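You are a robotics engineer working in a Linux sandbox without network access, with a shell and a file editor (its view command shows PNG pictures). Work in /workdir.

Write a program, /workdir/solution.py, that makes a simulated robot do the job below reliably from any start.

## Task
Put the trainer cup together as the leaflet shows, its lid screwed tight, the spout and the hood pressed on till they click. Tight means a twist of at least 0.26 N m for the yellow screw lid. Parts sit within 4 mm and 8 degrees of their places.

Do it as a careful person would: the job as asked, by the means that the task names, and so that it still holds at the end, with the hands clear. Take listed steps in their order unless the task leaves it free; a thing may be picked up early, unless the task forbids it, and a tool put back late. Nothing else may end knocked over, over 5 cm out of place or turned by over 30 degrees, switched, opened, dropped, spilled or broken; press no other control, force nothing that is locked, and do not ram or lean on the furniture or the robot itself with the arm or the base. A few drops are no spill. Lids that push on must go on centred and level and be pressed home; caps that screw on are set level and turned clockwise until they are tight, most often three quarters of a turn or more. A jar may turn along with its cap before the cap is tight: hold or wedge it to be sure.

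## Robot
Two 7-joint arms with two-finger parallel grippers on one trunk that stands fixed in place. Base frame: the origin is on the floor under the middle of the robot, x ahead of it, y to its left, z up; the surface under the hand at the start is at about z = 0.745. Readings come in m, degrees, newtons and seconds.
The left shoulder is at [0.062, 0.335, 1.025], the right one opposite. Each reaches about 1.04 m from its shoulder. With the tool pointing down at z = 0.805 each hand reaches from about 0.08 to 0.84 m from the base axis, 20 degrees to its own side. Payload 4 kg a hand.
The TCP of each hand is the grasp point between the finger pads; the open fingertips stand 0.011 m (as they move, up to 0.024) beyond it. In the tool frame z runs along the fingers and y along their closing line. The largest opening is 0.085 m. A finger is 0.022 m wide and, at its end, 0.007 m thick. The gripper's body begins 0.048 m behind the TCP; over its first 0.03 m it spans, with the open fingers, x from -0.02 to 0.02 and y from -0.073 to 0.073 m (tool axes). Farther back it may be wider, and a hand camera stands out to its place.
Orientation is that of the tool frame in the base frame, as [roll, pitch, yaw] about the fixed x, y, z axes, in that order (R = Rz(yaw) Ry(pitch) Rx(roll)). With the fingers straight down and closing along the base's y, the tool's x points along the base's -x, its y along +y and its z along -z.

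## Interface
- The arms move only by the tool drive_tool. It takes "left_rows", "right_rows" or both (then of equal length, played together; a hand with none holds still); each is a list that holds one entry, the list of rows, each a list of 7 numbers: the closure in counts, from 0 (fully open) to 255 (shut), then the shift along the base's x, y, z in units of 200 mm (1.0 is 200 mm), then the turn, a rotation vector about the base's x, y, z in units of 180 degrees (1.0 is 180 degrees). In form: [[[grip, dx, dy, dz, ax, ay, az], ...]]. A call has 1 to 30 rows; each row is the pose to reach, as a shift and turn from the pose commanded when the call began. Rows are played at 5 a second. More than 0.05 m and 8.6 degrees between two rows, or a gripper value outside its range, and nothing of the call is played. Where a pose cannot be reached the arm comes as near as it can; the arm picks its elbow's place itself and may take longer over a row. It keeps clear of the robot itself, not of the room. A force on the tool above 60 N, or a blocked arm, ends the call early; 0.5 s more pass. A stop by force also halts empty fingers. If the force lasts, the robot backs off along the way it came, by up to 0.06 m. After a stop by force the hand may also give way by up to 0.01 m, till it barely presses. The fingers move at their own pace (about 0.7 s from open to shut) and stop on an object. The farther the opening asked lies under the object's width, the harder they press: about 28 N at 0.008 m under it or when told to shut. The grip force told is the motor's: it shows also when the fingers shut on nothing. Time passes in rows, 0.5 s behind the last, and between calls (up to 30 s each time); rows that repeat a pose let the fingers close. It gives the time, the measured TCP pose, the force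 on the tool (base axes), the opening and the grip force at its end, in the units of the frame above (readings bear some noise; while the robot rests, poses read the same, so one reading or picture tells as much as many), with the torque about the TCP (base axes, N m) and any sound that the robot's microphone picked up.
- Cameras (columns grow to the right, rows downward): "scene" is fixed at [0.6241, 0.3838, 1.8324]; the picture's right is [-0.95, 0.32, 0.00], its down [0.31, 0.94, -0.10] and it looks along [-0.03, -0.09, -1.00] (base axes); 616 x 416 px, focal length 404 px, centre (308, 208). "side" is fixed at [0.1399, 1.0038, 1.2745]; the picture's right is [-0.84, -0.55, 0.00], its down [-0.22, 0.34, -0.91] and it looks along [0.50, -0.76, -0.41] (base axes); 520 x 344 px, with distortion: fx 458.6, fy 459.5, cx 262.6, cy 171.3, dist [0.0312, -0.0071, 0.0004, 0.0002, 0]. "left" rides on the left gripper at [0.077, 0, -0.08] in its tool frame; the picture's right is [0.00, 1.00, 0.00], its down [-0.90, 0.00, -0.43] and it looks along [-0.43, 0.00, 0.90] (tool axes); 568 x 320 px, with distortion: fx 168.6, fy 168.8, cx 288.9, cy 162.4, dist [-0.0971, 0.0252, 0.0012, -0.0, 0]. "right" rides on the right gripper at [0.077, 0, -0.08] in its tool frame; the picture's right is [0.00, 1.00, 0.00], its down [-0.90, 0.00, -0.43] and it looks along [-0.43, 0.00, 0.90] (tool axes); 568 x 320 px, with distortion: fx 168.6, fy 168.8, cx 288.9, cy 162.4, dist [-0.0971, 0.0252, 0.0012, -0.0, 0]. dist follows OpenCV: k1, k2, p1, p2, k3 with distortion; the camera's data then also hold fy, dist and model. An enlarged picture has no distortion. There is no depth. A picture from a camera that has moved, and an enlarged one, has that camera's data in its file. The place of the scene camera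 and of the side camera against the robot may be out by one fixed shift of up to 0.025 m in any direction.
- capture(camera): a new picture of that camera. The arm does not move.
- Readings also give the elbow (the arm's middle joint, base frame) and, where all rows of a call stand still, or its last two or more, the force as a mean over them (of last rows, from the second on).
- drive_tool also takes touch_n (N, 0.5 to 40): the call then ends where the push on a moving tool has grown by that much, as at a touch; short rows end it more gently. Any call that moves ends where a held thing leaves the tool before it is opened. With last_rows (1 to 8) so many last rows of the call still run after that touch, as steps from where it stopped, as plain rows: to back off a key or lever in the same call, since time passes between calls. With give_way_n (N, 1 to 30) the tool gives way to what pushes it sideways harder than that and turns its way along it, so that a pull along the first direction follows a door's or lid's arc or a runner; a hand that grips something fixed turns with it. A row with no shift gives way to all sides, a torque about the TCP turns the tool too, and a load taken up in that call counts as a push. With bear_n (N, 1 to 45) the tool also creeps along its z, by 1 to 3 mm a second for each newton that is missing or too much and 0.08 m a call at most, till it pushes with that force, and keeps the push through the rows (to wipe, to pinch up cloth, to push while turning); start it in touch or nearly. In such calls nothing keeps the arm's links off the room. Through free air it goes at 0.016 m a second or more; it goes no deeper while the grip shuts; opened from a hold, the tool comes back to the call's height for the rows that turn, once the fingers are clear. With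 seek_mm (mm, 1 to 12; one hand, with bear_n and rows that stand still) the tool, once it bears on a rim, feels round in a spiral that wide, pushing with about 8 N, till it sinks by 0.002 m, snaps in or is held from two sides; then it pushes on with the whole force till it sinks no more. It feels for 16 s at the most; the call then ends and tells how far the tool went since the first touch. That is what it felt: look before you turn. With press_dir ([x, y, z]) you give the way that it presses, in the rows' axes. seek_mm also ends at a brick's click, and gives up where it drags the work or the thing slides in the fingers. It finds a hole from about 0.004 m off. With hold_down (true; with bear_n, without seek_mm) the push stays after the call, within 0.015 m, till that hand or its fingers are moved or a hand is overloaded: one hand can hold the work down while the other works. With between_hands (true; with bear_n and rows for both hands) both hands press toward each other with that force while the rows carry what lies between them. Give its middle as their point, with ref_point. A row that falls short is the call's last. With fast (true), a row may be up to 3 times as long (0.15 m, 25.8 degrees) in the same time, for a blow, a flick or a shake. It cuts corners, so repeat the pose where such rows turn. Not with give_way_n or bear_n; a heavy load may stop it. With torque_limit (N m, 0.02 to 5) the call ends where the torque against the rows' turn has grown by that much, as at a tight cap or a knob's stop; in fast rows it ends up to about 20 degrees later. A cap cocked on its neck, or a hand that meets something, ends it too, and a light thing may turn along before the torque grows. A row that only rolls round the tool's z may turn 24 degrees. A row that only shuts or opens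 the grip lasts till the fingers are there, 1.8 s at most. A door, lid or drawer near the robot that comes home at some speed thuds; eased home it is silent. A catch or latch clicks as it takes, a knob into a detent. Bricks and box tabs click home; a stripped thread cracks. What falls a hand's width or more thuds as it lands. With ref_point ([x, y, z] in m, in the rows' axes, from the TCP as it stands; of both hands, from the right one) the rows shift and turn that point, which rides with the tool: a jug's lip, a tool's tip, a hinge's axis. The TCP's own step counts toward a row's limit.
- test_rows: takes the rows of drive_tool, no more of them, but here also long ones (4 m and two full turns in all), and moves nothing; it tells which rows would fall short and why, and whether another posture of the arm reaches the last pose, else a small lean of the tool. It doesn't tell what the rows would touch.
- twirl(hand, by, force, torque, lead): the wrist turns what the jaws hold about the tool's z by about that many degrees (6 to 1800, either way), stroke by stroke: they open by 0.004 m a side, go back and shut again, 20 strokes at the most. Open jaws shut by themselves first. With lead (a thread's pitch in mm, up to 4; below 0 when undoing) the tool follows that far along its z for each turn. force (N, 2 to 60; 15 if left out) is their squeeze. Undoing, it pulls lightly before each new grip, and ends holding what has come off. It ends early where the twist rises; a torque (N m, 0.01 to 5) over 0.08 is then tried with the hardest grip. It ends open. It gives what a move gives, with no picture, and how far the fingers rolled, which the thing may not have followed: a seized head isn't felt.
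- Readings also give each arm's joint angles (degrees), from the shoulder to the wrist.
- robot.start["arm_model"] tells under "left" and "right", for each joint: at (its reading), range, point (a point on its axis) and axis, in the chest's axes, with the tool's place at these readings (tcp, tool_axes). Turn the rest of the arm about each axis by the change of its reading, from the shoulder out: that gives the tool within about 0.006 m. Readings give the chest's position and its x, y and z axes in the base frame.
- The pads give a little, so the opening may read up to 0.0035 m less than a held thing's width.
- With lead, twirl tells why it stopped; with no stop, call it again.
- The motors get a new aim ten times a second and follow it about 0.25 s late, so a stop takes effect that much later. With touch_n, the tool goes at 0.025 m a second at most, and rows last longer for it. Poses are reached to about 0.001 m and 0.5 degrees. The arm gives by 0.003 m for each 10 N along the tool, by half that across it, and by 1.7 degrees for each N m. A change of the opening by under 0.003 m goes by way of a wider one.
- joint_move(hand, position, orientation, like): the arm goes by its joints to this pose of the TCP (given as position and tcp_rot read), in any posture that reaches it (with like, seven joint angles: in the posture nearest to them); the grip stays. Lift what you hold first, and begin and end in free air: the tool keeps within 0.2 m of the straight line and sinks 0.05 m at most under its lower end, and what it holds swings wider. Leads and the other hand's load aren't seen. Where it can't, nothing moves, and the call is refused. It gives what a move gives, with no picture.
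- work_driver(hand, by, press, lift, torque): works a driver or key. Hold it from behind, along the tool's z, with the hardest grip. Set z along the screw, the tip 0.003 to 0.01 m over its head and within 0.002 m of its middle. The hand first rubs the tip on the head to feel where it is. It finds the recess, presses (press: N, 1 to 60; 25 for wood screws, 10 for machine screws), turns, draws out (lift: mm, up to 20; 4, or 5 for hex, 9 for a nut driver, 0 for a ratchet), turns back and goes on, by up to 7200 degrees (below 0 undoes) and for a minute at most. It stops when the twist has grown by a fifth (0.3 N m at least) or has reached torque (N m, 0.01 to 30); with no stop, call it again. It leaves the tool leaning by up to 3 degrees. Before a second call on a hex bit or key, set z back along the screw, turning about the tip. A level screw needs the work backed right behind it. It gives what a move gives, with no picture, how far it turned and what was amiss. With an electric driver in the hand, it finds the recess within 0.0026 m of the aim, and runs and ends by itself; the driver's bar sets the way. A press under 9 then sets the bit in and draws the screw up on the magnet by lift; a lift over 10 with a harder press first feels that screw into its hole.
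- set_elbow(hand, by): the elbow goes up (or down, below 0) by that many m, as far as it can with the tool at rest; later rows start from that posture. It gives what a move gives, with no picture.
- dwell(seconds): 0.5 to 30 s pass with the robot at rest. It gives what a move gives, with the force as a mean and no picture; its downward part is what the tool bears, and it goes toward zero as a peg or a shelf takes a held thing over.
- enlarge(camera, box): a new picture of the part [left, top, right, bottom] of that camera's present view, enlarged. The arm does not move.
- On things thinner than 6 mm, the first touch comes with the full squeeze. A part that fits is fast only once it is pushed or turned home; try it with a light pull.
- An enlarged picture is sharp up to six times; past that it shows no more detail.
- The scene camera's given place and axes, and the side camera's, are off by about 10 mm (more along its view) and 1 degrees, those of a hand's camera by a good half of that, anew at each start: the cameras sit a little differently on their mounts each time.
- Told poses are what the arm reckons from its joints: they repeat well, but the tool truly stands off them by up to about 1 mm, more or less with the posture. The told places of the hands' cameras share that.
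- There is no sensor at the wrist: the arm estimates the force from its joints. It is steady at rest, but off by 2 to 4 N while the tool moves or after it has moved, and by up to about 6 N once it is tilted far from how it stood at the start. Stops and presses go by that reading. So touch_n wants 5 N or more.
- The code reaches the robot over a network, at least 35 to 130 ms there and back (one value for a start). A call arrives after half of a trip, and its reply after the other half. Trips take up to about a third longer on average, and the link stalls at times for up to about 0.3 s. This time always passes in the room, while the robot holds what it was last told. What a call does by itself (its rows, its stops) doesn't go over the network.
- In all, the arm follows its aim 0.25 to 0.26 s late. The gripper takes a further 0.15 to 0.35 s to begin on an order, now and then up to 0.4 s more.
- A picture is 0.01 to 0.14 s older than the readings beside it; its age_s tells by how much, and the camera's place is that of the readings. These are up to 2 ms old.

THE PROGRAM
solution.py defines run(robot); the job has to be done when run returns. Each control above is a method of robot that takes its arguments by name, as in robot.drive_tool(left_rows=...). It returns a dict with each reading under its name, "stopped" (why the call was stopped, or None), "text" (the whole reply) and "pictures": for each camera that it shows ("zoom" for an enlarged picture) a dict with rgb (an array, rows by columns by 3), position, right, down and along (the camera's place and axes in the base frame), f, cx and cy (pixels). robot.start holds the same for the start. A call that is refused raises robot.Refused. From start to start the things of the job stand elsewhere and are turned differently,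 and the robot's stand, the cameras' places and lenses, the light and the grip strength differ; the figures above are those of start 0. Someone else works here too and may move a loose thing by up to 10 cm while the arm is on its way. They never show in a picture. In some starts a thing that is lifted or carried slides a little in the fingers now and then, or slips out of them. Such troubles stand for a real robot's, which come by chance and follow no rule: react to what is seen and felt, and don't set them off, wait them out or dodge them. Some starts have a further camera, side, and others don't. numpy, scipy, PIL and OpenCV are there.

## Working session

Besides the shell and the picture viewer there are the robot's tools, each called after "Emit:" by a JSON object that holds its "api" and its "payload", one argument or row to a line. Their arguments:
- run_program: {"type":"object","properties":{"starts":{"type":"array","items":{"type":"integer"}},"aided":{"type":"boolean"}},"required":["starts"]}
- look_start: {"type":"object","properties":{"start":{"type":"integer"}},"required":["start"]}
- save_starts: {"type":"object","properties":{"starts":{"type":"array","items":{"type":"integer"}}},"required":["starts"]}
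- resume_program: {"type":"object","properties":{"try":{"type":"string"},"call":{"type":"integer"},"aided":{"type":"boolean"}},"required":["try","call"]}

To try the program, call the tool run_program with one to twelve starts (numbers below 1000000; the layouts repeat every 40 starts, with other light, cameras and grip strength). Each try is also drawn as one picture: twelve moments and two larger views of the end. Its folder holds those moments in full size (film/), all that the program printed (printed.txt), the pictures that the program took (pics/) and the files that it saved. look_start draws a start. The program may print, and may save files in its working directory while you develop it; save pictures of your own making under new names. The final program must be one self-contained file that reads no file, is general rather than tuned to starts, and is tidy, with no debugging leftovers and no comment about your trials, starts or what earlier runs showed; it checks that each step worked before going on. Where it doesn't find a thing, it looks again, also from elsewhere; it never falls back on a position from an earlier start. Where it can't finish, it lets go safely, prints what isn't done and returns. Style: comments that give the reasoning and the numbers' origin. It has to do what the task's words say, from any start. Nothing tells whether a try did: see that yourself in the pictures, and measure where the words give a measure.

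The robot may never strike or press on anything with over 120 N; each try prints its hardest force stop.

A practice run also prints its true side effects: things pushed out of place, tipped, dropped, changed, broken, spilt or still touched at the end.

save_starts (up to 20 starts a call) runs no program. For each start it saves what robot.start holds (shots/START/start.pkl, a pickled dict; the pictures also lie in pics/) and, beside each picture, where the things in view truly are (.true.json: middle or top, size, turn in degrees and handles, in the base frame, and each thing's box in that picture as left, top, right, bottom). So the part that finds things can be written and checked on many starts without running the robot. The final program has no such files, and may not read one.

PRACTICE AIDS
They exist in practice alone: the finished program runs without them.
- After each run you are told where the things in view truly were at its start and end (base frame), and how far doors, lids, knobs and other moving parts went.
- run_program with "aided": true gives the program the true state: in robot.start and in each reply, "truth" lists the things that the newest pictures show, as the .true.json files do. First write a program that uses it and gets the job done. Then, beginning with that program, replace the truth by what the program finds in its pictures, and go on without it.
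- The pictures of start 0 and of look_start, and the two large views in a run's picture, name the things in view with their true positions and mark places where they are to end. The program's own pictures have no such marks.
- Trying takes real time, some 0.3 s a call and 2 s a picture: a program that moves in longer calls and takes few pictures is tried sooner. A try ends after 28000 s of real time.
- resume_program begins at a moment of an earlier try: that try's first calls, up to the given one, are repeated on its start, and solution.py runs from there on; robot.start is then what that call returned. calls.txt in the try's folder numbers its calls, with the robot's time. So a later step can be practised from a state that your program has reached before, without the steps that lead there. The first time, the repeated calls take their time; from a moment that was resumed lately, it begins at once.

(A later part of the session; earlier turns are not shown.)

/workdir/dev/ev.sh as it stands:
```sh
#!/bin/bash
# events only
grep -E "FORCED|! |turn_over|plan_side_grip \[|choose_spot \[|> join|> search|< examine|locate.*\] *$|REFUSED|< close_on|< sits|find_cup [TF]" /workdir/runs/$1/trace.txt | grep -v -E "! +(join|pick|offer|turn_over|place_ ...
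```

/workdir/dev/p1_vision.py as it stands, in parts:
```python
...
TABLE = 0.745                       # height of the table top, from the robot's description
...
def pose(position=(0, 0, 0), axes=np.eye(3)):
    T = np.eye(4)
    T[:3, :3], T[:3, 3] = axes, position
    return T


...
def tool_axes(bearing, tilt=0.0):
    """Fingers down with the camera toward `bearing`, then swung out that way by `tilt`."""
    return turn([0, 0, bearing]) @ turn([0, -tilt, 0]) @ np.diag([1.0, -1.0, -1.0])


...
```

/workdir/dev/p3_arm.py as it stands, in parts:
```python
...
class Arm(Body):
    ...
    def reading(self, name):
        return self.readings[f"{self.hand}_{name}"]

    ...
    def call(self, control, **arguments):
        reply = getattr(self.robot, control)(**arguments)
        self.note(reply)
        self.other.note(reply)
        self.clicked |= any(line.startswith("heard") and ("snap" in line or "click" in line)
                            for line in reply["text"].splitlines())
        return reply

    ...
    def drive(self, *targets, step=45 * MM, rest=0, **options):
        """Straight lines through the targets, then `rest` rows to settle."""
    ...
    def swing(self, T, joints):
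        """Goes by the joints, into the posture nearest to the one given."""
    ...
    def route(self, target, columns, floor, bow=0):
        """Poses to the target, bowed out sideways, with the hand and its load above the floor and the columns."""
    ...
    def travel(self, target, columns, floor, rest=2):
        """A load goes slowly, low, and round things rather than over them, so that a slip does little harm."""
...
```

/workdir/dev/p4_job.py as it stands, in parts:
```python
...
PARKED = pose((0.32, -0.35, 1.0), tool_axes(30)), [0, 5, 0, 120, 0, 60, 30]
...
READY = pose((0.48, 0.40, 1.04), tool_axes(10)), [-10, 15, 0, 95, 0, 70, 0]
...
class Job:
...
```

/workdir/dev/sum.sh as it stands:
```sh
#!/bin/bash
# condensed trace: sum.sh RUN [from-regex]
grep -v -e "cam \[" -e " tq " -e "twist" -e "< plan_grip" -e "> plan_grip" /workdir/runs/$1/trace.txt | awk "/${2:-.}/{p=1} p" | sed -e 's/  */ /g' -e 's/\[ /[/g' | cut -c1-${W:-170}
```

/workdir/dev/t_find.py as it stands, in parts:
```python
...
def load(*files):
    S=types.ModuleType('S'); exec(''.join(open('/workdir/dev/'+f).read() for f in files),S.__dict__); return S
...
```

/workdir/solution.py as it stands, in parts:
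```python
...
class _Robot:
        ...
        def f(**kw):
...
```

```bash
cd /workdir
W=250 dev/sum.sh 035_start120 "> turn_over handle" | grep -v -e "locate" -e "> search" -e "park_right" | awk '/> turn_over/{n++; p=1} /< turn_over/{print; p=0} p && n<=3' | cut -c1-215; echo; W=250 dev/sum.sh 035_start118 "> turn_over handle" | awk '/> turn_over/{n++; p=1} /< turn_over/{p=0} p && n<=5' | grep -v -e "FIT" -e "> plan" | cut -c1-200
```

```text
 211.4 #106 > turn_over handle ring
 211.4 #106 > plan_side_grip handle ring
 211.4 #106 < plan_side_grip [56. 15. 42.] b-90 t60
 217.9 #107 . drive l 15 [304.5 270.7 874. ] o21.6 g0 F [1. -0.4 2.3] q [10 10 4 135 -10 37 -66] 
 217.9 #108 FIT 16 ri0.85
 217.9 #108 handle ring [342.3 211.4 752.6] lean 65.9 err[0.7 -0.6 0.1] tilt 65.9/66 yaw 158.6/159.0 
 219.3 #109 . drive l 3 [304.2 266.1 832.7] o21.6 g0 F [1. 0.3 1.4] q [9 18 2 138 -14 27 -63] 
 222.3 #110 . drive l 12 {'touch_n': 6} [301.9 260.7 783.6] o21.6 g0 F [0.4 -0.8 2.4] q [6 27 -3 141 -19 14 -59] 
 223.7 #111 . drive l 2 [301.9 260.7 783.5] o11.2 g34 F [0.1 -0.9 2.6] q [6 27 -3 141 -19 14 -59] 
 225.2 #112 . drive l 2 [301.9 260.7 783.5] o21.6 g0 F [-0.4 -1.4 2.6] q [6 27 -3 141 -19 14 -59] 
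 226.4 #113 . drive l 3 [303.1 266.2 833.4] o21.6 g0 F [0.6 0.3 2.3] q [9 17 2 138 -15 27 -62] 
 226.4 #113 < turn_over False
 250.2 #127 > turn_over handle ring
 250.2 #127 > plan_side_grip handle ring
 250.2 #127 < plan_side_grip [56. 15. 42.] b-90 t60
 256.5 #128 . drive l 15 [305.7 273.8 872.8] o21.6 g0 F [1.3 -0.8 0.5] q [18 10 15 135 -14 37 -67] 
 256.5 #129 FIT 17 ri0.87
 256.5 #129 handle ring [348.7 219.5 752.7] lean 66.0 err[0.7 -0.8 0.1] tilt 66.0/66 yaw 164.1/164.0 
 257.8 #130 . drive l 2 [303.8 271.8 833.8] o21.6 g0 F [0.6 -0.6 3. ] q [15 17 12 139 -21 28 -60] 
 260.8 #131 . drive l 12 {'touch_n': 6} [302.7 265.5 784.1] o21.6 g0 F [0.1 0.1 1.6] q [9 27 2 142 -30 14 -51] 
 262.2 #132 . drive l 2 [302.8 265.5 784.2] o10.3 g34 F [1.2 0. 1.1] q [9 27 2 142 -30 14 -51] 
 263.3 #133 . drive l 2 [302.9 265.9 803.9] o10.3 g34 F [0.3 -0.6 -0.6] q [13 23 7 141 -27 20 -55] 
 263.3 #133 > set_down handle ring
 263.3 #133 > choose_spot handle ring
 263.3 #133 < choose_spot [495. 316. 787.] b-100 t60
 270.2 #134 . drive l 28 [451.8 346.2 815.1] o10.3 g34 F [0.5 4.4 3.6] q [-79 80 -76 116 43 40 62] 
 272.3 #135 . drive l 7 [493.6 315.8 811.4] o10.3 g34 F [2.4 4.1 3.1] q [-61 94 -84 84 33 75 89] 
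 274.5 #136 . drive l 8 {'touch_n': 6} [493.9 315.8 785.8] o10.3 g34 F [2.3 4.6 4.3] q [-61 96 -82 83 35 74 91] 
 275.7 #137 . drive l 2 [493.9 315.8 785.9] o21.1 g0 F [2.4 4.4 3.1] q [-61 96 -82 83 35 74 91] 
 277.1 #138 . drive l 4 [501.1 358.8 811.3] o21.1 g0 F [3.4 4. 3.9] q [-62 95 -84 78 33 82 93] 
 277.1 #138 > withdraw
 278.4 #139 . drive l 3 [501.3 358.8 831.6] o21.1 g0 F [2.1 4.8 4.9] q [-62 93 -85 78 32 82 92] 
 280.1 #140 . drive l 5 [501.1 358.7 1040.9] o21.1 g0 F [4. 3.1 4.2] q [-61 76 -96 72 18 93 80] 
 287.2 #141 . joint l 0 [480. 399.8 1039.7] o21.1 g0 F [-0.6 0.2 0.4] q [-11 17 -2 88 0 76 -1] 
 287.2 #141 < turn_over False
 310.4 #155 > turn_over handle ring
 310.4 #155 > plan_side_grip handle ring
 310.4 #155 < plan_side_grip [56. 15. 34.] b-90 t60
 318.0 #156 . drive l 20 [478.6 337.7 966.9] o21.1 g0 F [0.2 1.1 0.8] q [-4 22 -6 95 4 66 26] 
 320.6 #157 . drive l 10 [497.5 328.7 869.6] o21.1 g0 F [-0.1 0. 0.1] q [-5 32 -12 100 15 52 52] 
 320.6 #158 FIT 18 ri0.90
 320.6 #158 handle ring [432.2 338.4 752.7] lean 66.0 err[0.1 -0.3 0.1] tilt 66.0/66 yaw 22.6/22.0 
 322.0 #159 . drive l 3 [494.4 333.9 829.9] o21.1 g0 F [0.8 -0.8 1.4] q [-4 35 -11 103 16 46 51] 
 325.0 #160 . drive l 12 {'touch_n': 6} [492.7 338.8 780.8] o21.1 g0 F [-0.1 0.6 2.9] q [-4 40 -9 106 18 38 49] 
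 326.7 #161 . drive l 2 [493.2 338.7 780.7] o8.4 g34 F [-0.8 0.2 0.1] q [-4 40 -9 106 18 38 49] 
 327.7 #162 . drive l 2 [493.6 338. 800.4] o8.4 g34 F [1.1 -0.5 -0.7] q [-4 38 -10 105 18 41 50] 
 327.7 #162 > set_down handle ring
 327.7 #162 > choose_spot handle ring
 327.7 #162 < choose_spot [494. 344. 778.] b-100 t60
 331.8 #163 . drive l 14 [493.7 345.4 802.4] o7.9 g34 F [2.3 2.9 3.2] q [-56 76 -51 81 0 71 120] 
 334.0 #164 . drive l 8 {'touch_n': 6} [494.2 345. 777.6] o7.9 g34 F [0.8 4.8 7.4] q [-55 79 -50 80 1 70 121] 
 335.4 #165 . drive l 2 [493.9 345. 776.7] o22.0 g0 F [1.7 4.4 4.6] q [-55 79 -50 80 1 70 121] 
 336.8 #166 . drive l 4 [501.3 387.9 802.4] o22.0 g0 F [1.7 3.9 4.5] q [-56 77 -50 74 1 78 122] 
 336.8 #166 > withdraw
 338.1 #167 . drive l 3 [501.7 387.9 822.2] o22.0 g0 F [2.4 4.2 3.2] q [-57 75 -51 74 0 79 120] 
 339.8 #168 . drive l 5 [501.1 388. 1039.9] o22.0 g0 F [2.9 4.4 2.7] q [-58 57 -58 68 -10 96 108] 
 346.0 #169 . joint l 0 [479.8 400.2 1040. ] o22.0 g0 F [-0.2 0.8 0.1] q [-10 17 0 88 0 75 0] 
 346.0 #169 < turn_over False
 499.3 #254 < turn_over False
 555.0 #282 < turn_over False
 817.1 #423 < turn_over False
 863.9 #444 < turn_over True

 253.5 #133 > turn_over handle ring
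 253.5 #133 < plan_side_grip [56. 17. 29.] b-90 t75
 259.3 #134 . drive l 12 [368.3 220. 868.6] o21.2 g0 F [1. -3. -2.1] q [12 22 -19 121 22 44 -128] 
 259.3 #135 handle ring [423.1 204. 752.7] lean 66.1 err[0.1 -0.6 0.2] tilt 66.1/66 yaw 171.1/-9.0 
 260.6 #136 . drive l 2 [370. 225.3 833.5] o21.2 g0 F [-0.6 -1.7 11.1] q [14 25 -16 125 27 36 -132] 
 261.7 #137 . drive l 12 {'touch_n': 6} [369.7 224.9 833.5] o21.2 g0 F [1. -0.4 1. ] q [14 25 -16 125 26 36 -132] stopped in row 2 (left hand): the force on the tool changed by as much as was asked; t
 263.3 #138 . drive l 2 [369. 226. 834.1] o0.0 g20 F [1.4 -3.3 3.9] q [14 25 -16 124 26 37 -131] 
 265.3 #139 . drive l 2 [369. 226.2 834.2] o20.9 g0 F [0.6 -4.4 -0.9] q [14 25 -16 124 26 37 -131] 
 266.5 #140 . drive l 3 [366.5 218.6 883.2] o20.9 g0 F [1.3 -1.5 -1.4] q [13 19 -19 120 20 46 -126] 
 289.8 #154 > turn_over handle ring
 289.8 #154 < plan_side_grip [56. 17. 29.] b-90 t75
 295.0 #155 . drive l 12 [366.1 219.3 867.3] o20.9 g0 F [1. -1.1 -2. ] q [14 22 -18 121 22 45 -129] 
 295.0 #156 handle ring [423.2 204.2 752.6] lean 65.9 err[0. -0.4 0.1] tilt 65.9/66 yaw 171.2/-9.0 
 296.3 #157 . drive l 2 [369.4 224.8 833.7] o20.9 g0 F [-0.5 -1.7 10.1] q [14 25 -16 124 26 36 -131] 
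 297.3 #158 . drive l 12 {'touch_n': 6} [369.8 225.1 833.6] o20.9 g0 F [-0.5 -1.8 2.3] q [15 25 -15 124 26 36 -131] stopped in row 2 (left hand): the force on the tool changed by as much as was asked;
 298.7 #159 . drive l 2 [367.8 225.6 833.7] o0.0 g21 F [1.1 -1.7 2.6] q [15 25 -15 124 25 37 -131] 
 300.3 #160 . drive l 2 [368. 225.4 833.6] o21.2 g0 F [1.4 -1.3 2.3] q [15 25 -15 124 26 37 -132] 
 301.5 #161 . drive l 3 [366.4 218.8 882.7] o20.9 g0 F [0.3 -1.8 -1.7] q [14 19 -18 120 20 46 -126] 
 324.6 #175 > turn_over handle ring
 324.6 #175 < plan_side_grip [56. 17. 29.] b90 t75
 331.4 #176 . drive l 20 [375.2 240.5 994. ] o20.9 g0 F [0.1 -2.1 -0.9] q [-6 10 -28 107 6 67 5] 
 335.1 #177 . drive l 15 [365.5 219. 868.3] o20.9 g0 F [0.8 -2. -0.5] q [2 23 -33 122 30 45 43] 
 335.1 #178 handle ring [422.5 204.3 752.7] lean 66.0 err[-0.6 -0.3 0.1] tilt 66.0/66 yaw 171.3/-9.0 
 336.4 #179 . drive l 3 [371.4 223.8 833.1] o20.9 g0 F [-0.6 -2.6 11.4] q [5 28 -29 124 36 40 38] 
 337.4 #180 . drive l 13 {'touch_n': 6} [371.4 224. 833.4] o20.9 g0 F [1.2 -2.2 0.9] q [5 28 -29 124 35 40 38] stopped in row 2 (left hand): the force on the tool changed by as much as was asked; the 
 339.0 #181 . drive l 2 [370.2 223.6 833.9] o0.0 g22 F [2.2 -1.9 1.7] q [4 28 -30 123 35 41 39] 
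 340.4 #182 . drive l 2 [370.2 224.6 832.6] o20.9 g0 F [1.6 -1.8 0.2] q [4 28 -30 123 35 41 39] 
 341.6 #183 . drive l 3 [368.1 217.3 882.9] o20.9 g0 F [0.2 -0.7 -0.9] q [1 22 -34 119 28 49 45] 
 366.0 #197 > turn_over handle ring
 366.0 #197 < plan_side_grip [56. 17. 29.] b-90 t75
 371.1 #198 . drive l 12 [365.5 219.2 868.3] o20.9 g0 F [1.6 -1.7 0.1] q [22 20 -7 122 17 41 -123] 
 371.1 #199 handle ring [423. 204.1 752.7] lean 66.0 err[-0.1 -0.5 0.1] tilt 66.0/66 yaw 171.1/-9.0 
 372.4 #200 . drive l 3 [368.9 226.5 828.4] o20.9 g0 F [0.6 -2. 0.8] q [22 25 -5 125 19 34 -124] 
 375.2 #201 . drive l 13 {'touch_n': 6} [370.4 232. 789.8] o20.9 g0 F [0.7 -1.3 -0.4] q [24 31 -2 127 22 26 -127] stopped in row 11 (left hand): the force on the tool changed by as much as was asked; 
 376.6 #202 . drive l 2 [370.5 231.9 789.8] o0.0 g21 F [1. -0.7 -1. ] q [24 31 -2 127 22 26 -127] 
 378.1 #203 . drive l 2 [370.5 231.9 789.8] o20.9 g0 F [0.9 -0.3 -1.2] q [24 31 -2 127 22 26 -127] 
 379.3 #204 . drive l 3 [367.9 224.5 839.6] o20.9 g0 F [0.8 -1. -1.2] q [23 24 -5 124 18 36 -123] 
 403.1 #218 > turn_over handle ring
 403.1 #218 < plan_side_grip [-56. 15. 8.] b-90 t120
 408.6 #219 . drive l 13 [520.1 135.4 823.5] o20.9 g0 F [0.5 -2.6 2.2] q [46 69 9 54 27 98 -141] 
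 408.6 #220 handle ring [457.5 202.9 752.8] lean 66.2 err[-0.7 0.5 0.2] tilt 66.2/66 yaw -175.1/5.0 
 409.9 #221 . drive l 3 [516.4 168.1 799.8] o20.9 g0 F [1.4 -2.1 0.7] q [44 68 8 62 29 91 -144] 
 413.1 #222 . drive l 13 {'touch_n': 6} [512.7 208.8 770.3] o20.9 g0 F [2. -2.6 2.4] q [42 68 9 70 30 83 -146] 
 414.5 #223 . drive l 2 [512.8 208.8 770.4] o14.8 g27 F [1.7 -2.2 2.8] q [42 68 9 70 30 83 -146] 
 415.9 #224 . drive l 2 [512.8 208.8 770.5] o22.0 g0 F [1.8 -1.9 2.3] q [42 68 9 70 30 83 -146] 
 417.1 #225 . drive l 3 [516.3 168.4 800. ] o22.0 g0 F [1.2 -2.3 1.6] q [45 68 9 63 28 91 -143] 
```

```bash
cd /workdir && W=220 dev/sum.sh 035_start119 "> turn_over seal" | awk '/> turn_over/{n++; p=1} /< turn_over/{print; p=0} p && n<=3' | grep -v -e "> plan" | cut -c1-190 | head -34; echo; W=300 dev/sum.sh 035_start119 "FORCED DROP straw" | head -12 | cut -c1-200; echo;  W=330 dev/sum.sh 035_start120 "863.9" | grep -v -e FIT -e " cup \[" | head -22
```

```text
1620.6 #852 > turn_over seal ring
1620.6 #852 < plan_side_grip [4. -5. -11.] b-50 t180
1627.3 #853 . drive l 20 [293.4 304.6 1008. ] o62.1 g0 F [2.9 -4.4 0.1] q [26 -11 18 124 2 64 23] 
1631.7 #854 . drive l 19 [307.4 283.8 858.2] o62.1 g0 F [0.4 -2.1 0.1] q [35 13 31 137 -14 33 142] 
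1631.7 #855 FIT 76 ri0.99
1631.7 #855 seal ring [301. 275.9 757.4] lean 179.1 err[-0.1 -0.2 0.4] tilt 179.1/180 
1632.8 #856 . drive l 2 [306.6 282.2 819. ] o62.1 g0 F [0.7 -2.7 0. ] q [30 20 25 140 -23 24 148] 
1634.8 #857 . drive l 12 {'touch_n': 6} [306.3 281.3 791.1] o62.1 g0 F [2.2 -2.9 0.6] q [23 26 17 142 -29 16 154] stopped in row 7 (left hand): the force on the tool changed by as much as wa
1636.2 #858 . drive l 2 [306.9 281.5 791.2] o37.1 g0 F [1.4 -3. -0.7] q [23 25 17 141 -29 17 154] 
1637.5 #859 . drive l 2 [306.8 281.5 791.3] o62.1 g0 F [1.4 -3.2 -0.8] q [23 25 17 141 -29 17 154] 
1638.7 #860 . drive l 3 [306.8 282.4 841.5] o62.1 g0 F [1.1 -2.3 -1.2] q [32 16 28 138 -17 29 143] 
1638.7 #860 < turn_over False
1663.9 #874 > turn_over seal ring
1663.9 #874 < plan_side_grip [4. -5. -11.] b-50 t180
1670.6 #875 . drive l 20 [291.8 302.7 1006.3] o62.1 g0 F [0.8 -2.2 -0.3] q [56 -15 40 124 10 65 10] 
1675.1 #876 . drive l 19 [306.3 281.9 858.2] o62.1 g0 F [3.2 -3.4 0.2] q [132 -26 109 138 39 40 82] 
1675.1 #877 FIT 77 ri0.98
1675.1 #877 seal ring [300.6 275.8 757.3] lean 179.3 err[-0.4 -0.3 0.3] tilt 179.3/180 
1676.2 #878 . drive l 2 [306.9 281.3 818.4] o62.1 g0 F [2. -1.3 -1.1] q [143 -31 122 141 52 33 72] 
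1678.3 #879 . drive l 13 {'touch_n': 6} [307. 281.4 791.1] o62.1 g0 F [2.4 -4.6 0.4] q [150 -34 132 142 62 28 64] stopped in row 8 (left hand): the force on the tool changed by as much as wa
1679.9 #880 . drive l 2 [306.7 281.3 791.4] o37.1 g0 F [2.7 -4. 0.8] q [150 -34 132 142 62 27 64] 
1681.5 #881 . drive l 2 [306.7 281.2 791.4] o62.1 g0 F [2.1 -3.4 -0.4] q [150 -34 132 142 62 27 64] 
1682.6 #882 . drive l 3 [306.9 282.2 841.5] o62.1 g0 F [1.9 -3.8 -2.8] q [136 -28 114 140 44 37 79] 
1682.6 #882 < turn_over False
1707.9 #896 > turn_over seal ring
1707.9 #896 < plan_side_grip [7. -1. -11.] b-10 t180
1714.8 #897 . drive l 20 [290.1 304.2 1008.8] o62.1 g0 F [2.6 -1.1 -0.2] q [89 -30 53 124 26 73 -16] 
1719.9 #898 . drive l 23 [307.2 278. 858.1] o62.1 g0 F [1.7 -2.8 -0.4] q [138 -72 68 138 62 90 66] 
1719.9 #899 FIT 78 ri0.95
1719.9 #899 seal ring [300.8 275.9 757.2] lean 179.5 err[-0.2 -0.2 0.2] tilt 179.5/180 
1721.0 #900 . drive l 2 [308. 278.9 818.6] o62.1 g0 F [1.5 -3.6 0.5] q [139 -77 74 141 70 89 65] 
1724.2 #901 . drive l 13 {'touch_n': 6} [308.5 278.7 768.6] o62.1 g0 F [3.7 -2.7 0.1] q [141 -84 82 144 81 89 62] 
1725.5 #902 . drive l 2 [308.5 278.7 768.9] o55.1 g27 F [3.6 -2.6 0.6] q [141 -84 82 144 81 89 62] 
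1726.9 #903 . drive l 2 [308.5 278.7 768.9] o62.1 g0 F [3.6 -2.4 -0.3] q [141 -84 82 144 81 89 62] 

1407.5 #752 FORCED DROP straw [269.6 246.8 1013.8]
1407.5 #752 ! offer Trouble('the left hand was stopped (forced drop of straw)')
1407.5 #752 ! join Trouble('the left hand was stopped (forced drop of straw)')
1407.5 #752 > recover
1407.5 #752 > withdraw
1408.7 #753 . drive l 3 [269.9 246.6 1033.6] o0.0 g22 F [1.2 -2.7 -1.1] q [14 -10 -6 118 -1 72 -21] 
1409.4 #754 . drive l 1 [270. 246.6 1040.1] o0.0 g22 F [1.9 -2. -1.7] q [14 -11 -6 117 -1 73 -20] 
1411.6 #755 . joint l 0 [479.9 400.3 1040.3] o0.0 g22 F [1.5 -4.3 -1.9] q [-8 17 3 88 -1 76 1] 
1411.6 #755 > park_right
1414.6 #756 . drive r 12 [400. -50.4 1000.2] o68.4 g0 F [-1.9 3.8 0. ] q [-18 40 -18 126 100 -70 -17] el [31. -42. 135.] 
1414.6 #756 REFUSED joint_move it found no way there; nothing moved
1414.6 #756 ! park_right Refused('it found no way there; nothing moved')

 863.9 #444 . drive l 2 [502. 278.3 794.4] o9.9 g34 F [-1.9 1.1 -3. ] q [19 51 -11 90 38 68 28] 
 863.9 #444 < turn_over True
 863.9 #444 > offer straw [0. 0. 0.]
 870.0 #445 . drive l 25 [334.3 193.9 1003.6] o9.9 g33 F [-2.9 -0.7 0.5] q [-45 -53 -84 132 8 35 -82] 
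 877.6 #446 . joint r 0 [400.3 -49.7 1000.2] o68.4 g0 F [0.6 0.9 -3. ] q [-17 40 -17 126 99 -71 -17] el [31. -41. 135.] 
 880.9 #447 . drive r 13 [353.8 101.2 825.9] o68.4 g0 F [0.1 0.4 -1.8] q [6 71 -21 124 68 -65 20] el [46. -29. 116.] 
 880.9 #449 straw [359. 208.3 881.4] lean 1.9 err[1.2 0. -0.2] tilt 1.9/2 held [6.3 -0.3 23.3] [48.7 0. ]
 882.7 #450 . drive l 4 [332.6 194.1 993.3] o9.9 g34 F [-0.8 -2.1 -0.2] q [-46 -52 -86 133 7 34 -82] 
 882.7 #452 straw [353.6 205.5 869.8] lean 0.2 err[0.8 -0.4 -0.7] tilt 0.2/0 held [6.2 -0.2 23.6] [48.7 0.1]
 884.4 #453 . drive l 3 [332.7 193.6 994.2] o9.9 g34 F [0.6 -2.1 -0.4] q [-46 -52 -85 133 7 34 -82] 
 892.7 #454 . drive l 25 {'touch_n': 6} [332.6 194.1 896.4] o9.9 g34 F [-1.4 -3.4 1.8] q [-80 -38 -148 139 64 43 -162] ["left hand out of reach, approached as far as the arm can: row 21 (row 21: the arm would meet the robot's body; short by 0.005 m and 0.0 degrees)"]
 892.7 #454 < offer np.False_
 892.7 #454 > offer straw [0. 1.2 0. ]
 895.5 #455 . drive l 11 [332.1 194.8 1029.9] o9.9 g34 F [-1.6 -1. -0.3] q [-69 -14 -139 130 55 66 -135] 
 895.5 #455 ! offer Trouble('the left arm fell short')
 895.5 #455 ! join Trouble('the left arm fell short')
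 895.5 #455 > recover
 895.5 #455 > withdraw
 896.8 #456 . drive l 3 [331.9 193.7 1050.3] o9.9 g34 F [-1.6 -3.3 0. ] q [-67 -10 -138 128 54 71 -132] 
 897.7 #457 . drive l 1 [332.2 194.3 1040.1] o9.9 g34 F [-2.3 -1.6 2. ] q [-68 -12 -138 129 54 68 -134] 
 897.7 #457 REFUSED joint_move it found no way there; nothing moved
 897.7 #457 ! withdraw Refused('it found no way there; nothing moved')
```

View /workdir/runs/035_start119/film.png

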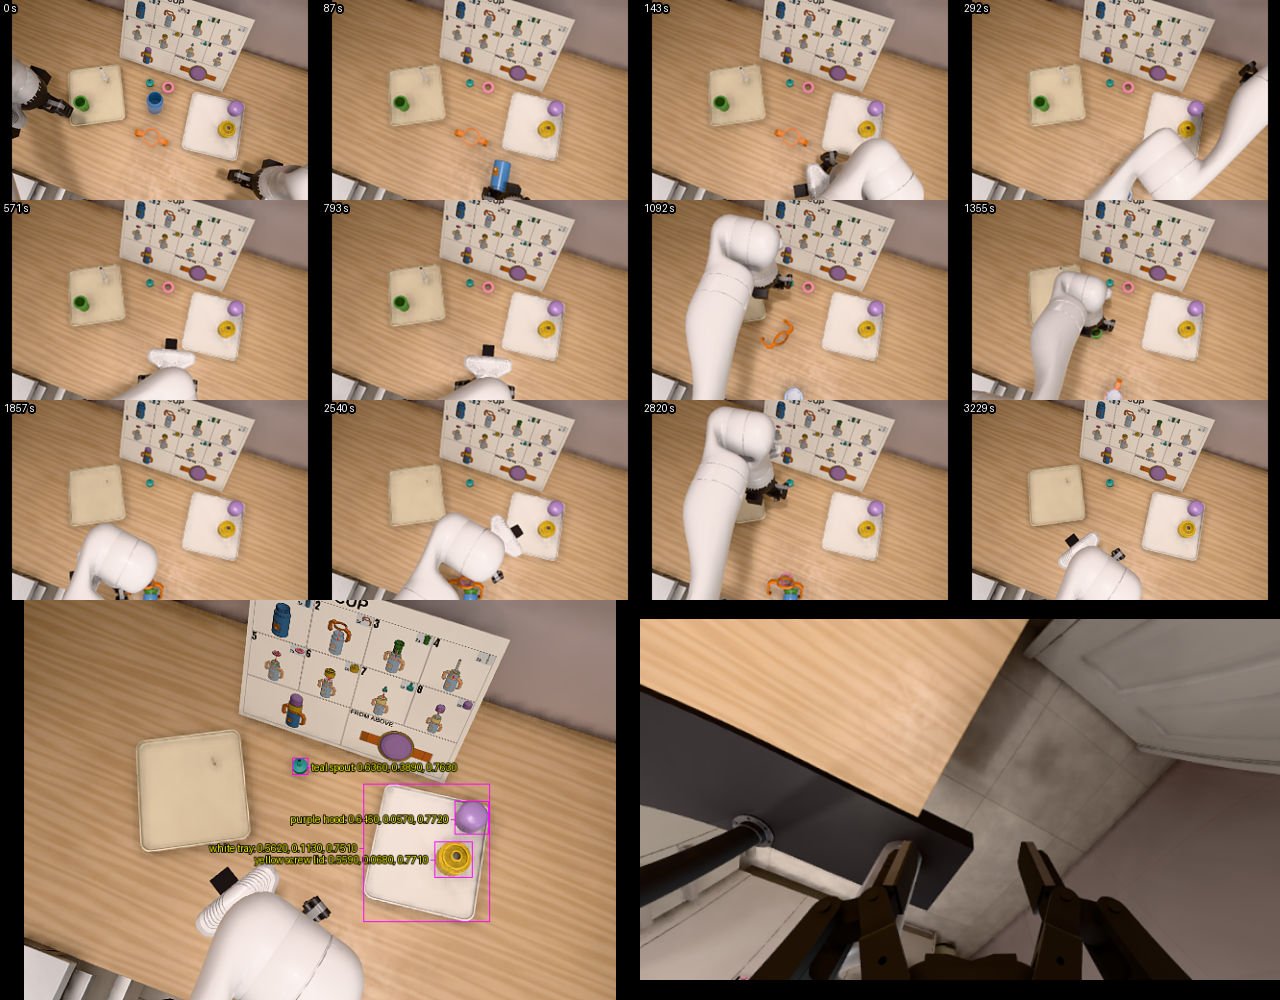

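```bash
cd /workdir
cat > dev/exp_kin.py <<'E'

def run(robot):
    job=Job(robot); L=job.left; job.right.swing(*PARKED); L.swing(*READY)
    def q(tag,r=None): print(tag,np.round(L.reading('joint angles')).astype(int).tolist(),'el',np.round(np.array(L.reading('elbow'))*100).astype(int).tolist(),(r or '')[:150])
    def attempt(tag,f):
        try: r=f(); q(tag,r if isinstance(r,str) else ''); return True
        except (Trouble,robot.Refused) as e: q(tag+' FAIL',str(e)); return False
    for name,T,like in (('A',pose((0.43,0.377,0.99),tool_axes(-123,53)),[118,-95,85,83,43,102,94]),
                        ('B',pose((0.332,0.194,1.03),tool_axes(30,49)),[-69,-14,-139,130,55,66,-135]),
                        ('C',pose((0.308,0.279,0.98),tool_axes(170,0)),[141,-84,82,144,81,89,62])):
        if not attempt(name+' in',lambda:L.swing(T,like)):
            attempt(name+' cart',lambda:L.travel(T,[],TABLE+.2))
        if attempt(' direct',lambda:L.swing(*READY)): attempt(name+' cart',lambda:L.travel(T,[],TABLE+.2))
        attempt(' upright',lambda:L.drive(*L.route(READY[0],[],TABLE+.2)))
        if attempt(' swing',lambda:L.swing(*READY)): continue
        attempt(' elbow',lambda:L.call('set_elbow',hand='left',by=0.4)['text'][-200:])
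        attempt(' swing',lambda:L.swing(*READY))
    r=robot.test_rows(left_rows=[[[0,0,0,-.5,0,0,0],[0,3,0,-.5,0,0,0],[0,0,0,0,0,0,.5]]]); print({k:v for k,v in r.items() if k!='pictures'})
    r=robot.test_rows(left_rows=[[[0,0,0,-.5,0,0,0]]]); print({k:v for k,v in r.items() if k!='pictures'})
E
cat dev/p1_vision.py dev/p2_find.py dev/p3_arm.py dev/p4_job.py dev/exp_kin.py > solution.py; W=260 dev/sum.sh 035_start116 "> turn_over screw" | head -16 | grep drive;  W=200 dev/sum.sh 035_start118 "> offer straw" | grep -A3 "> offer straw" | grep drive;  W=200 dev/sum.sh 035_start119 "> offer straw" | grep -A3 "> offer straw" | grep "drive l"
```

```text
 975.5 #493 . drive l 21 [382.9 308.7 1034.6] o72.8 g0 F [0.3 -0.7 -0.2] q [59 -23 55 124 5 46 27] 
 978.3 #494 . drive l 11 [383.6 308.1 862.2] o72.8 g0 F [0.2 -0.9 0.6] q [104 -44 109 134 26 26 53] 
 979.6 #496 . drive l 3 [389.7 289.7 827. ] o72.8 g0 F [-0.7 -0.1 1.9] q [113 -46 119 136 30 16 50] 
 982.6 #497 . drive l 12 {'touch_n': 6} [399.5 266.4 783.4] o72.8 g0 F [-0.5 -0.5 0.3] q [126 -48 133 137 34 5 48] 
 984.2 #498 . drive l 2 [399.4 266.5 783.5] o58.0 g32 F [1. -0.9 1.2] q [126 -49 133 137 34 5 48] 
 985.2 #499 . drive l 2 [399.5 266.3 804.1] o58.0 g31 F [-0.5 -0.7 -1. ] q [122 -47 127 137 32 9 47] 
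 990.4 #500 . drive l 17 [430.6 143.8 820.6] o58.0 g31 F [0.5 -0.6 -0.2] q [176 -70 96 132 -82 -97 36] ['left hand out of reach, approached as far as the arm can: row 12 (row 12: joint 1 at its end (1 is at the shoulder); short by 0.017 m and 8.0 degrees)']
 822.4 #437 . drive l 27 [457.6 231.5 1013.7] o16.8 g0 F [-0.2 -0.9 -1.7] q [12 9 -5 104 5 57 -21] ['heard: thud']
 825.0 #438 . drive l 7 [457.7 231.6 1013.6] o0.0 g21 F [-0.7 -0.2 0. ] q [12 9 -5 104 5 57 -20] 
 892.2 #468 . drive l 23 [412. 199.4 1005.8] o9.9 g27 F [3.7 0.4 -1.8] q [100 21 44 132 63 54 -137] 
 902.9 #470 . drive r 13 [430.2 103.5 825.9] o68.4 g0 F [-0.6 0. 1.9] q [4 70 -21 112 77 -61 5] el [45. -31. 117.] 
1405.1 #751 . drive l 29 [269.4 246.6 1014. ] o16.8 g0 F [4. -2. -0.3] q [14 -9 -6 121 -1 68 -21] 
1407.5 #752 . drive l 7 [269.6 246.8 1013.8] o0.0 g22 F [3.1 -2.1 0. ] q [14 -9 -6 121 -1 68 -21] 
1496.4 #794 . drive l 21 [323.9 285.4 914. ] o9.9 g27 F [3.9 -3.7 -0.6] q [-63 27 -56 124 -9 50 115] 
1499.6 #795 . drive l 13 [278.5 239.1 1005.8] o9.9 g26 F [1.7 -3.4 1.2] q [-32 52 -63 95 2 101 127] 
```

Emit:
{"api": "run_program", "payload": {
  "starts": [1],
  "aided": true
}}

```text
start 1: the program ran to its end; ended at 93 s after 21 calls; force stops 0; side effects: none; picture: runs/036_start1/film.png
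truly, at the start (base frame, m): blue trainer cup middle [0.5, 0.177, 0.799], turned 129.0 degrees; orange handle ring middle [0.449, 0.526, 0.775], turned 132.0 degrees; green fruit basket middle [0.431, 0.314, 0.777], turned -128.0 degrees; white inner straw middle [0.579, 0.424, 0.813], turned 77.0 degrees; pink seal ring middle [0.43, 0.0, 0.753], turned 15.0 degrees; yellow screw lid middle [0.553, -0.116, 0.767], turned 50.0 degrees; teal spout middle [0.417, 0.15, 0.763], turned 75.0 degrees; purple hood middle [0.606, -0.03, 0.772], turned 90.0 degrees; white tray middle [0.561, 0.015, 0.751], turned -90.0 degrees; cream tray middle [0.545, 0.478, 0.764], turned -103.0 degrees
truly, at the end (base frame, m): blue trainer cup middle [0.5, 0.177, 0.799], turned 129.0 degrees; orange handle ring middle [0.449, 0.526, 0.775], turned 132.0 degrees; green fruit basket middle [0.431, 0.314, 0.777], turned -128.0 degrees; white inner straw middle [0.579, 0.424, 0.813], turned 77.0 degrees; pink seal ring middle [0.43, 0.0, 0.753], turned 15.0 degrees; yellow screw lid middle [0.553, -0.116, 0.767], turned 50.0 degrees; teal spout middle [0.417, 0.15, 0.763], turned 75.0 degrees; purple hood middle [0.606, -0.03, 0.772], turned 90.0 degrees; cream tray middle [0.545, 0.478, 0.764], turned -103.0 degrees; trainer cup leaflet middle [0.794, 0.23, 0.878], turned -90.0 degrees
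0.024, 0.024, 0.129], 'yaw': 77.0, 'tilt': 0, 'foot_top_z': [0.749, 0.878]}, {'name': 'pink seal ring', 'centre': [0.43, 0.0, 0.753], 'size': [0.048, 0.048, 0.012], 'yaw': 15.0, 'tilt': 10, 'foot_top_z': [0.743, 0.764]}, {'name': 'yellow screw lid', 'centre': [0.553, -0.116, 0.767], 'size': [0.059, 0.059, 0.044], 'yaw': 50.0, 'tilt': 0, 'foot_top_z': [0.745, 0.789]}, {'name': 'teal spout', 'centre': [0.417, 0.15, 0.763], 'size': [0.029, 0.028, 0.036], 'yaw': 75.0, 'tilt': 0, 'foot_top_z': [0.745, 0.781]}, {'name': 'purple hood', 'centre': [0.606, -0.03, 0.772], 'size': [0.054, 0.054, 0.046], 'yaw': 90.0, 'tilt': 0, 'foot_top_z': [0.749, 0.795]}, {'name': 'cream tray', 'centre': [0.545, 0.478, 0.764], 'size': [0.2, 0.22, 0.039], 'yaw': -103.0, 'tilt': 0, 'foot_top_z': [0.745, 0.784]}, {'name': 'trainer cup leaflet', 'centre': [0.794, 0.23, 0.878], 'size': [0.42, 0.193, 0.265], 'yaw': -90.0, 'tilt': 0, 'foot_top_z': [0.745, 1.01]}]}
{'stopped': None, 'text': 'every row is in reach', 'every row is in reach': '', 'truth': [{'name': 'blue trainer cup', 'centre': [0.5, 0.177, 0.799], 'size': [0.058, 0.058, 0.108], 'yaw': 129.0, 'tilt': 0, 'foot_top_z': [0.745, 0.853]}, {'name': 'orange handle ring', 'centre': [0.449, 0.526, 0.775], 'size': [0.12, 0.06, 0.056], 'yaw': 132.0, 'tilt': 2, 'foot_top_z': [0.745, 0.806]}, {'name': 'green fruit basket', 'centre': [0.431, 0.314, 0.777], 'size': [0.048, 0.048, 0.063], 'yaw': -128.0, 'tilt': 0, 'foot_top_z': [0.745, 0.808]}, {'name': 'white inner straw', 'centre': [0.579, 0.424, 0.813], 'size': [0.024, 0.024, 0.129], 'yaw': 77.0, 'tilt': 0, 'foot_top_z': [0.749, 0.878]}, {'name': 'pink seal ring', 'centre': [0.43, 0.0, 0.753], 'size': [0.048, 0.048, 0.012], 'yaw': 15.0, 'tilt': 10, 'foot_top_z': [0.743, 0.764]}, {'name': 'yellow screw lid',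 'centre': [0.553, -0.116, 0.767], 'size': [0.059, 0.059, 0.044], 'yaw': 50.0, 'tilt': 0, 'foot_top_z': [0.745, 0.789]}, {'name': 'teal spout', 'centre': [0.417, 0.15, 0.763], 'size': [0.029, 0.028, 0.036], 'yaw': 75.0, 'tilt': 0, 'foot_top_z': [0.745, 0.781]}, {'name': 'purple hood', 'centre': [0.606, -0.03, 0.772], 'size': [0.054, 0.054, 0.046], 'yaw': 90.0, 'tilt': 0, 'foot_top_z': [0.749, 0.795]}, {'name': 'cream tray', 'centre': [0.545, 0.478, 0.764], 'size': [0.2, 0.22, 0.039], 'yaw': -103.0, 'tilt': 0, 'foot_top_z': [0.745, 0.784]}, {'name': 'trainer cup leaflet', 'centre': [0.794, 0.23, 0.878], 'size': [0.42, 0.193, 0.265], 'yaw': -90.0, 'tilt': 0, 'foot_top_z': [0.745, 1.01]}]}
```

```bash
cd /workdir; cut -c1-330 runs/036_start1/printed.txt; python3 - <<'E'
import pickle
s=pickle.load(open('/workdir/shots/1/start.pkl','rb'))
print(s['arm_model']['left'])
E
```

```text
A in [120, -82, 76, 77, 30, 110, 86] el [28, 68, 109] 
 direct [-9, 17, 1, 88, 0, 76, 0] el [18, 35, 143] 
A cart [-45, 49, -35, 75, -11, 102, 134] el [28, 55, 130] 
 upright [-10, 17, 0, 88, 0, 76, 0] el [18, 36, 143] 
 swing [-10, 17, 0, 88, 0, 76, 0] el [18, 36, 143] 
B in [-65, -7, -131, 127, 50, 65, -124] el [2, 29, 144] 
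 direct [-9, 17, 0, 88, 0, 76, 0] el [18, 35, 143] 
B cart [-39, -23, -90, 127, 33, 51, -104] el [-8, 23, 141] 
 upright [-23, 18, -17, 87, 5, 75, -5] el [17, 38, 143] 
 swing [-10, 17, 0, 88, 0, 76, -1] el [18, 36, 143] 
C in [134, -60, 54, 124, 45, 99, 99] el [32, 59, 124] 
 direct [-8, 17, 3, 88, -1, 75, 1] el [18, 35, 143] 
C cart [-68, 26, -103, 121, 27, 67, 142] el [11, 50, 141] 
 upright [-32, 20, -32, 87, 11, 77, -11] el [18, 41, 142] 
 swing [-10, 17, 0, 88, 0, 76, 0] el [18, 36, 143] 
{'stopped': None, 'text': 'left hand would fall short: row 2, 3 (row 2: joint 4 at its end (1 is at the shoulder); short by 0.322 m and 0.0 degrees; another posture of the arm reaches the last pose)', 'left hand would fall short': 'row 2, 3 (row 2: joint 4 at its end (1 is at the shoulder); short by 0.322 m and 0.0 degrees; anot
{'stopped': None, 'text': 'every row is in reach', 'every row is in reach': '', 'truth': [{'name': 'blue trainer cup', 'centre': [0.5, 0.177, 0.799], 'size': [0.058, 0.058, 0.108], 'yaw': 129.0, 'tilt': 0, 'foot_top_z': [0.745, 0.853]}, {'name': 'orange handle ring', 'centre': [0.449, 0.526, 0.775], 'size': [0.12, 0.06, 0.056], 
{'at': [-55.85, 35.25, -96.49, 87.44, 35.27, 95.7, 142.09], 'range': [[-175.0, 175.0], [-126.0, 126.0], [-175.0, 175.0], [2.0, 145.0], [-175.0, 175.0], [-117.0, 117.0], [-175.0, 175.0]], 'point': [[0.06, 0.33, -0.1284], [0.0556, 0.333, 0.0], [0.1184, 0.4371, 0.1718], [0.1831, 0.5337, 0.3473], [0.343, 0.4022, 0.3721], [0.426, 0.3373, 0.3829], [0.4264, 0.3371, 0.2154]], 'axis': [[0.0, 0.0, -1.0], [-0.8276, 0.5613, 0.0], [0.324, 0.4776, 0.8166], [0.5489, 0.6081, -0.5734], [0.7843, -0.6121, 0.1016], [0.6151, 0.7884, 0.0013], [0.0026, -0.0005, -1.0]], 'slides': [False, False, False, False, False, False, False], 'tcp': [0.4267, 0.337, 0.0734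], 'tool_axes': [[-1.0, 0.0009, -0.0026], [0.0009, 1.0, -0.0005], [0.0026, -0.0005, -1.0]]}
```

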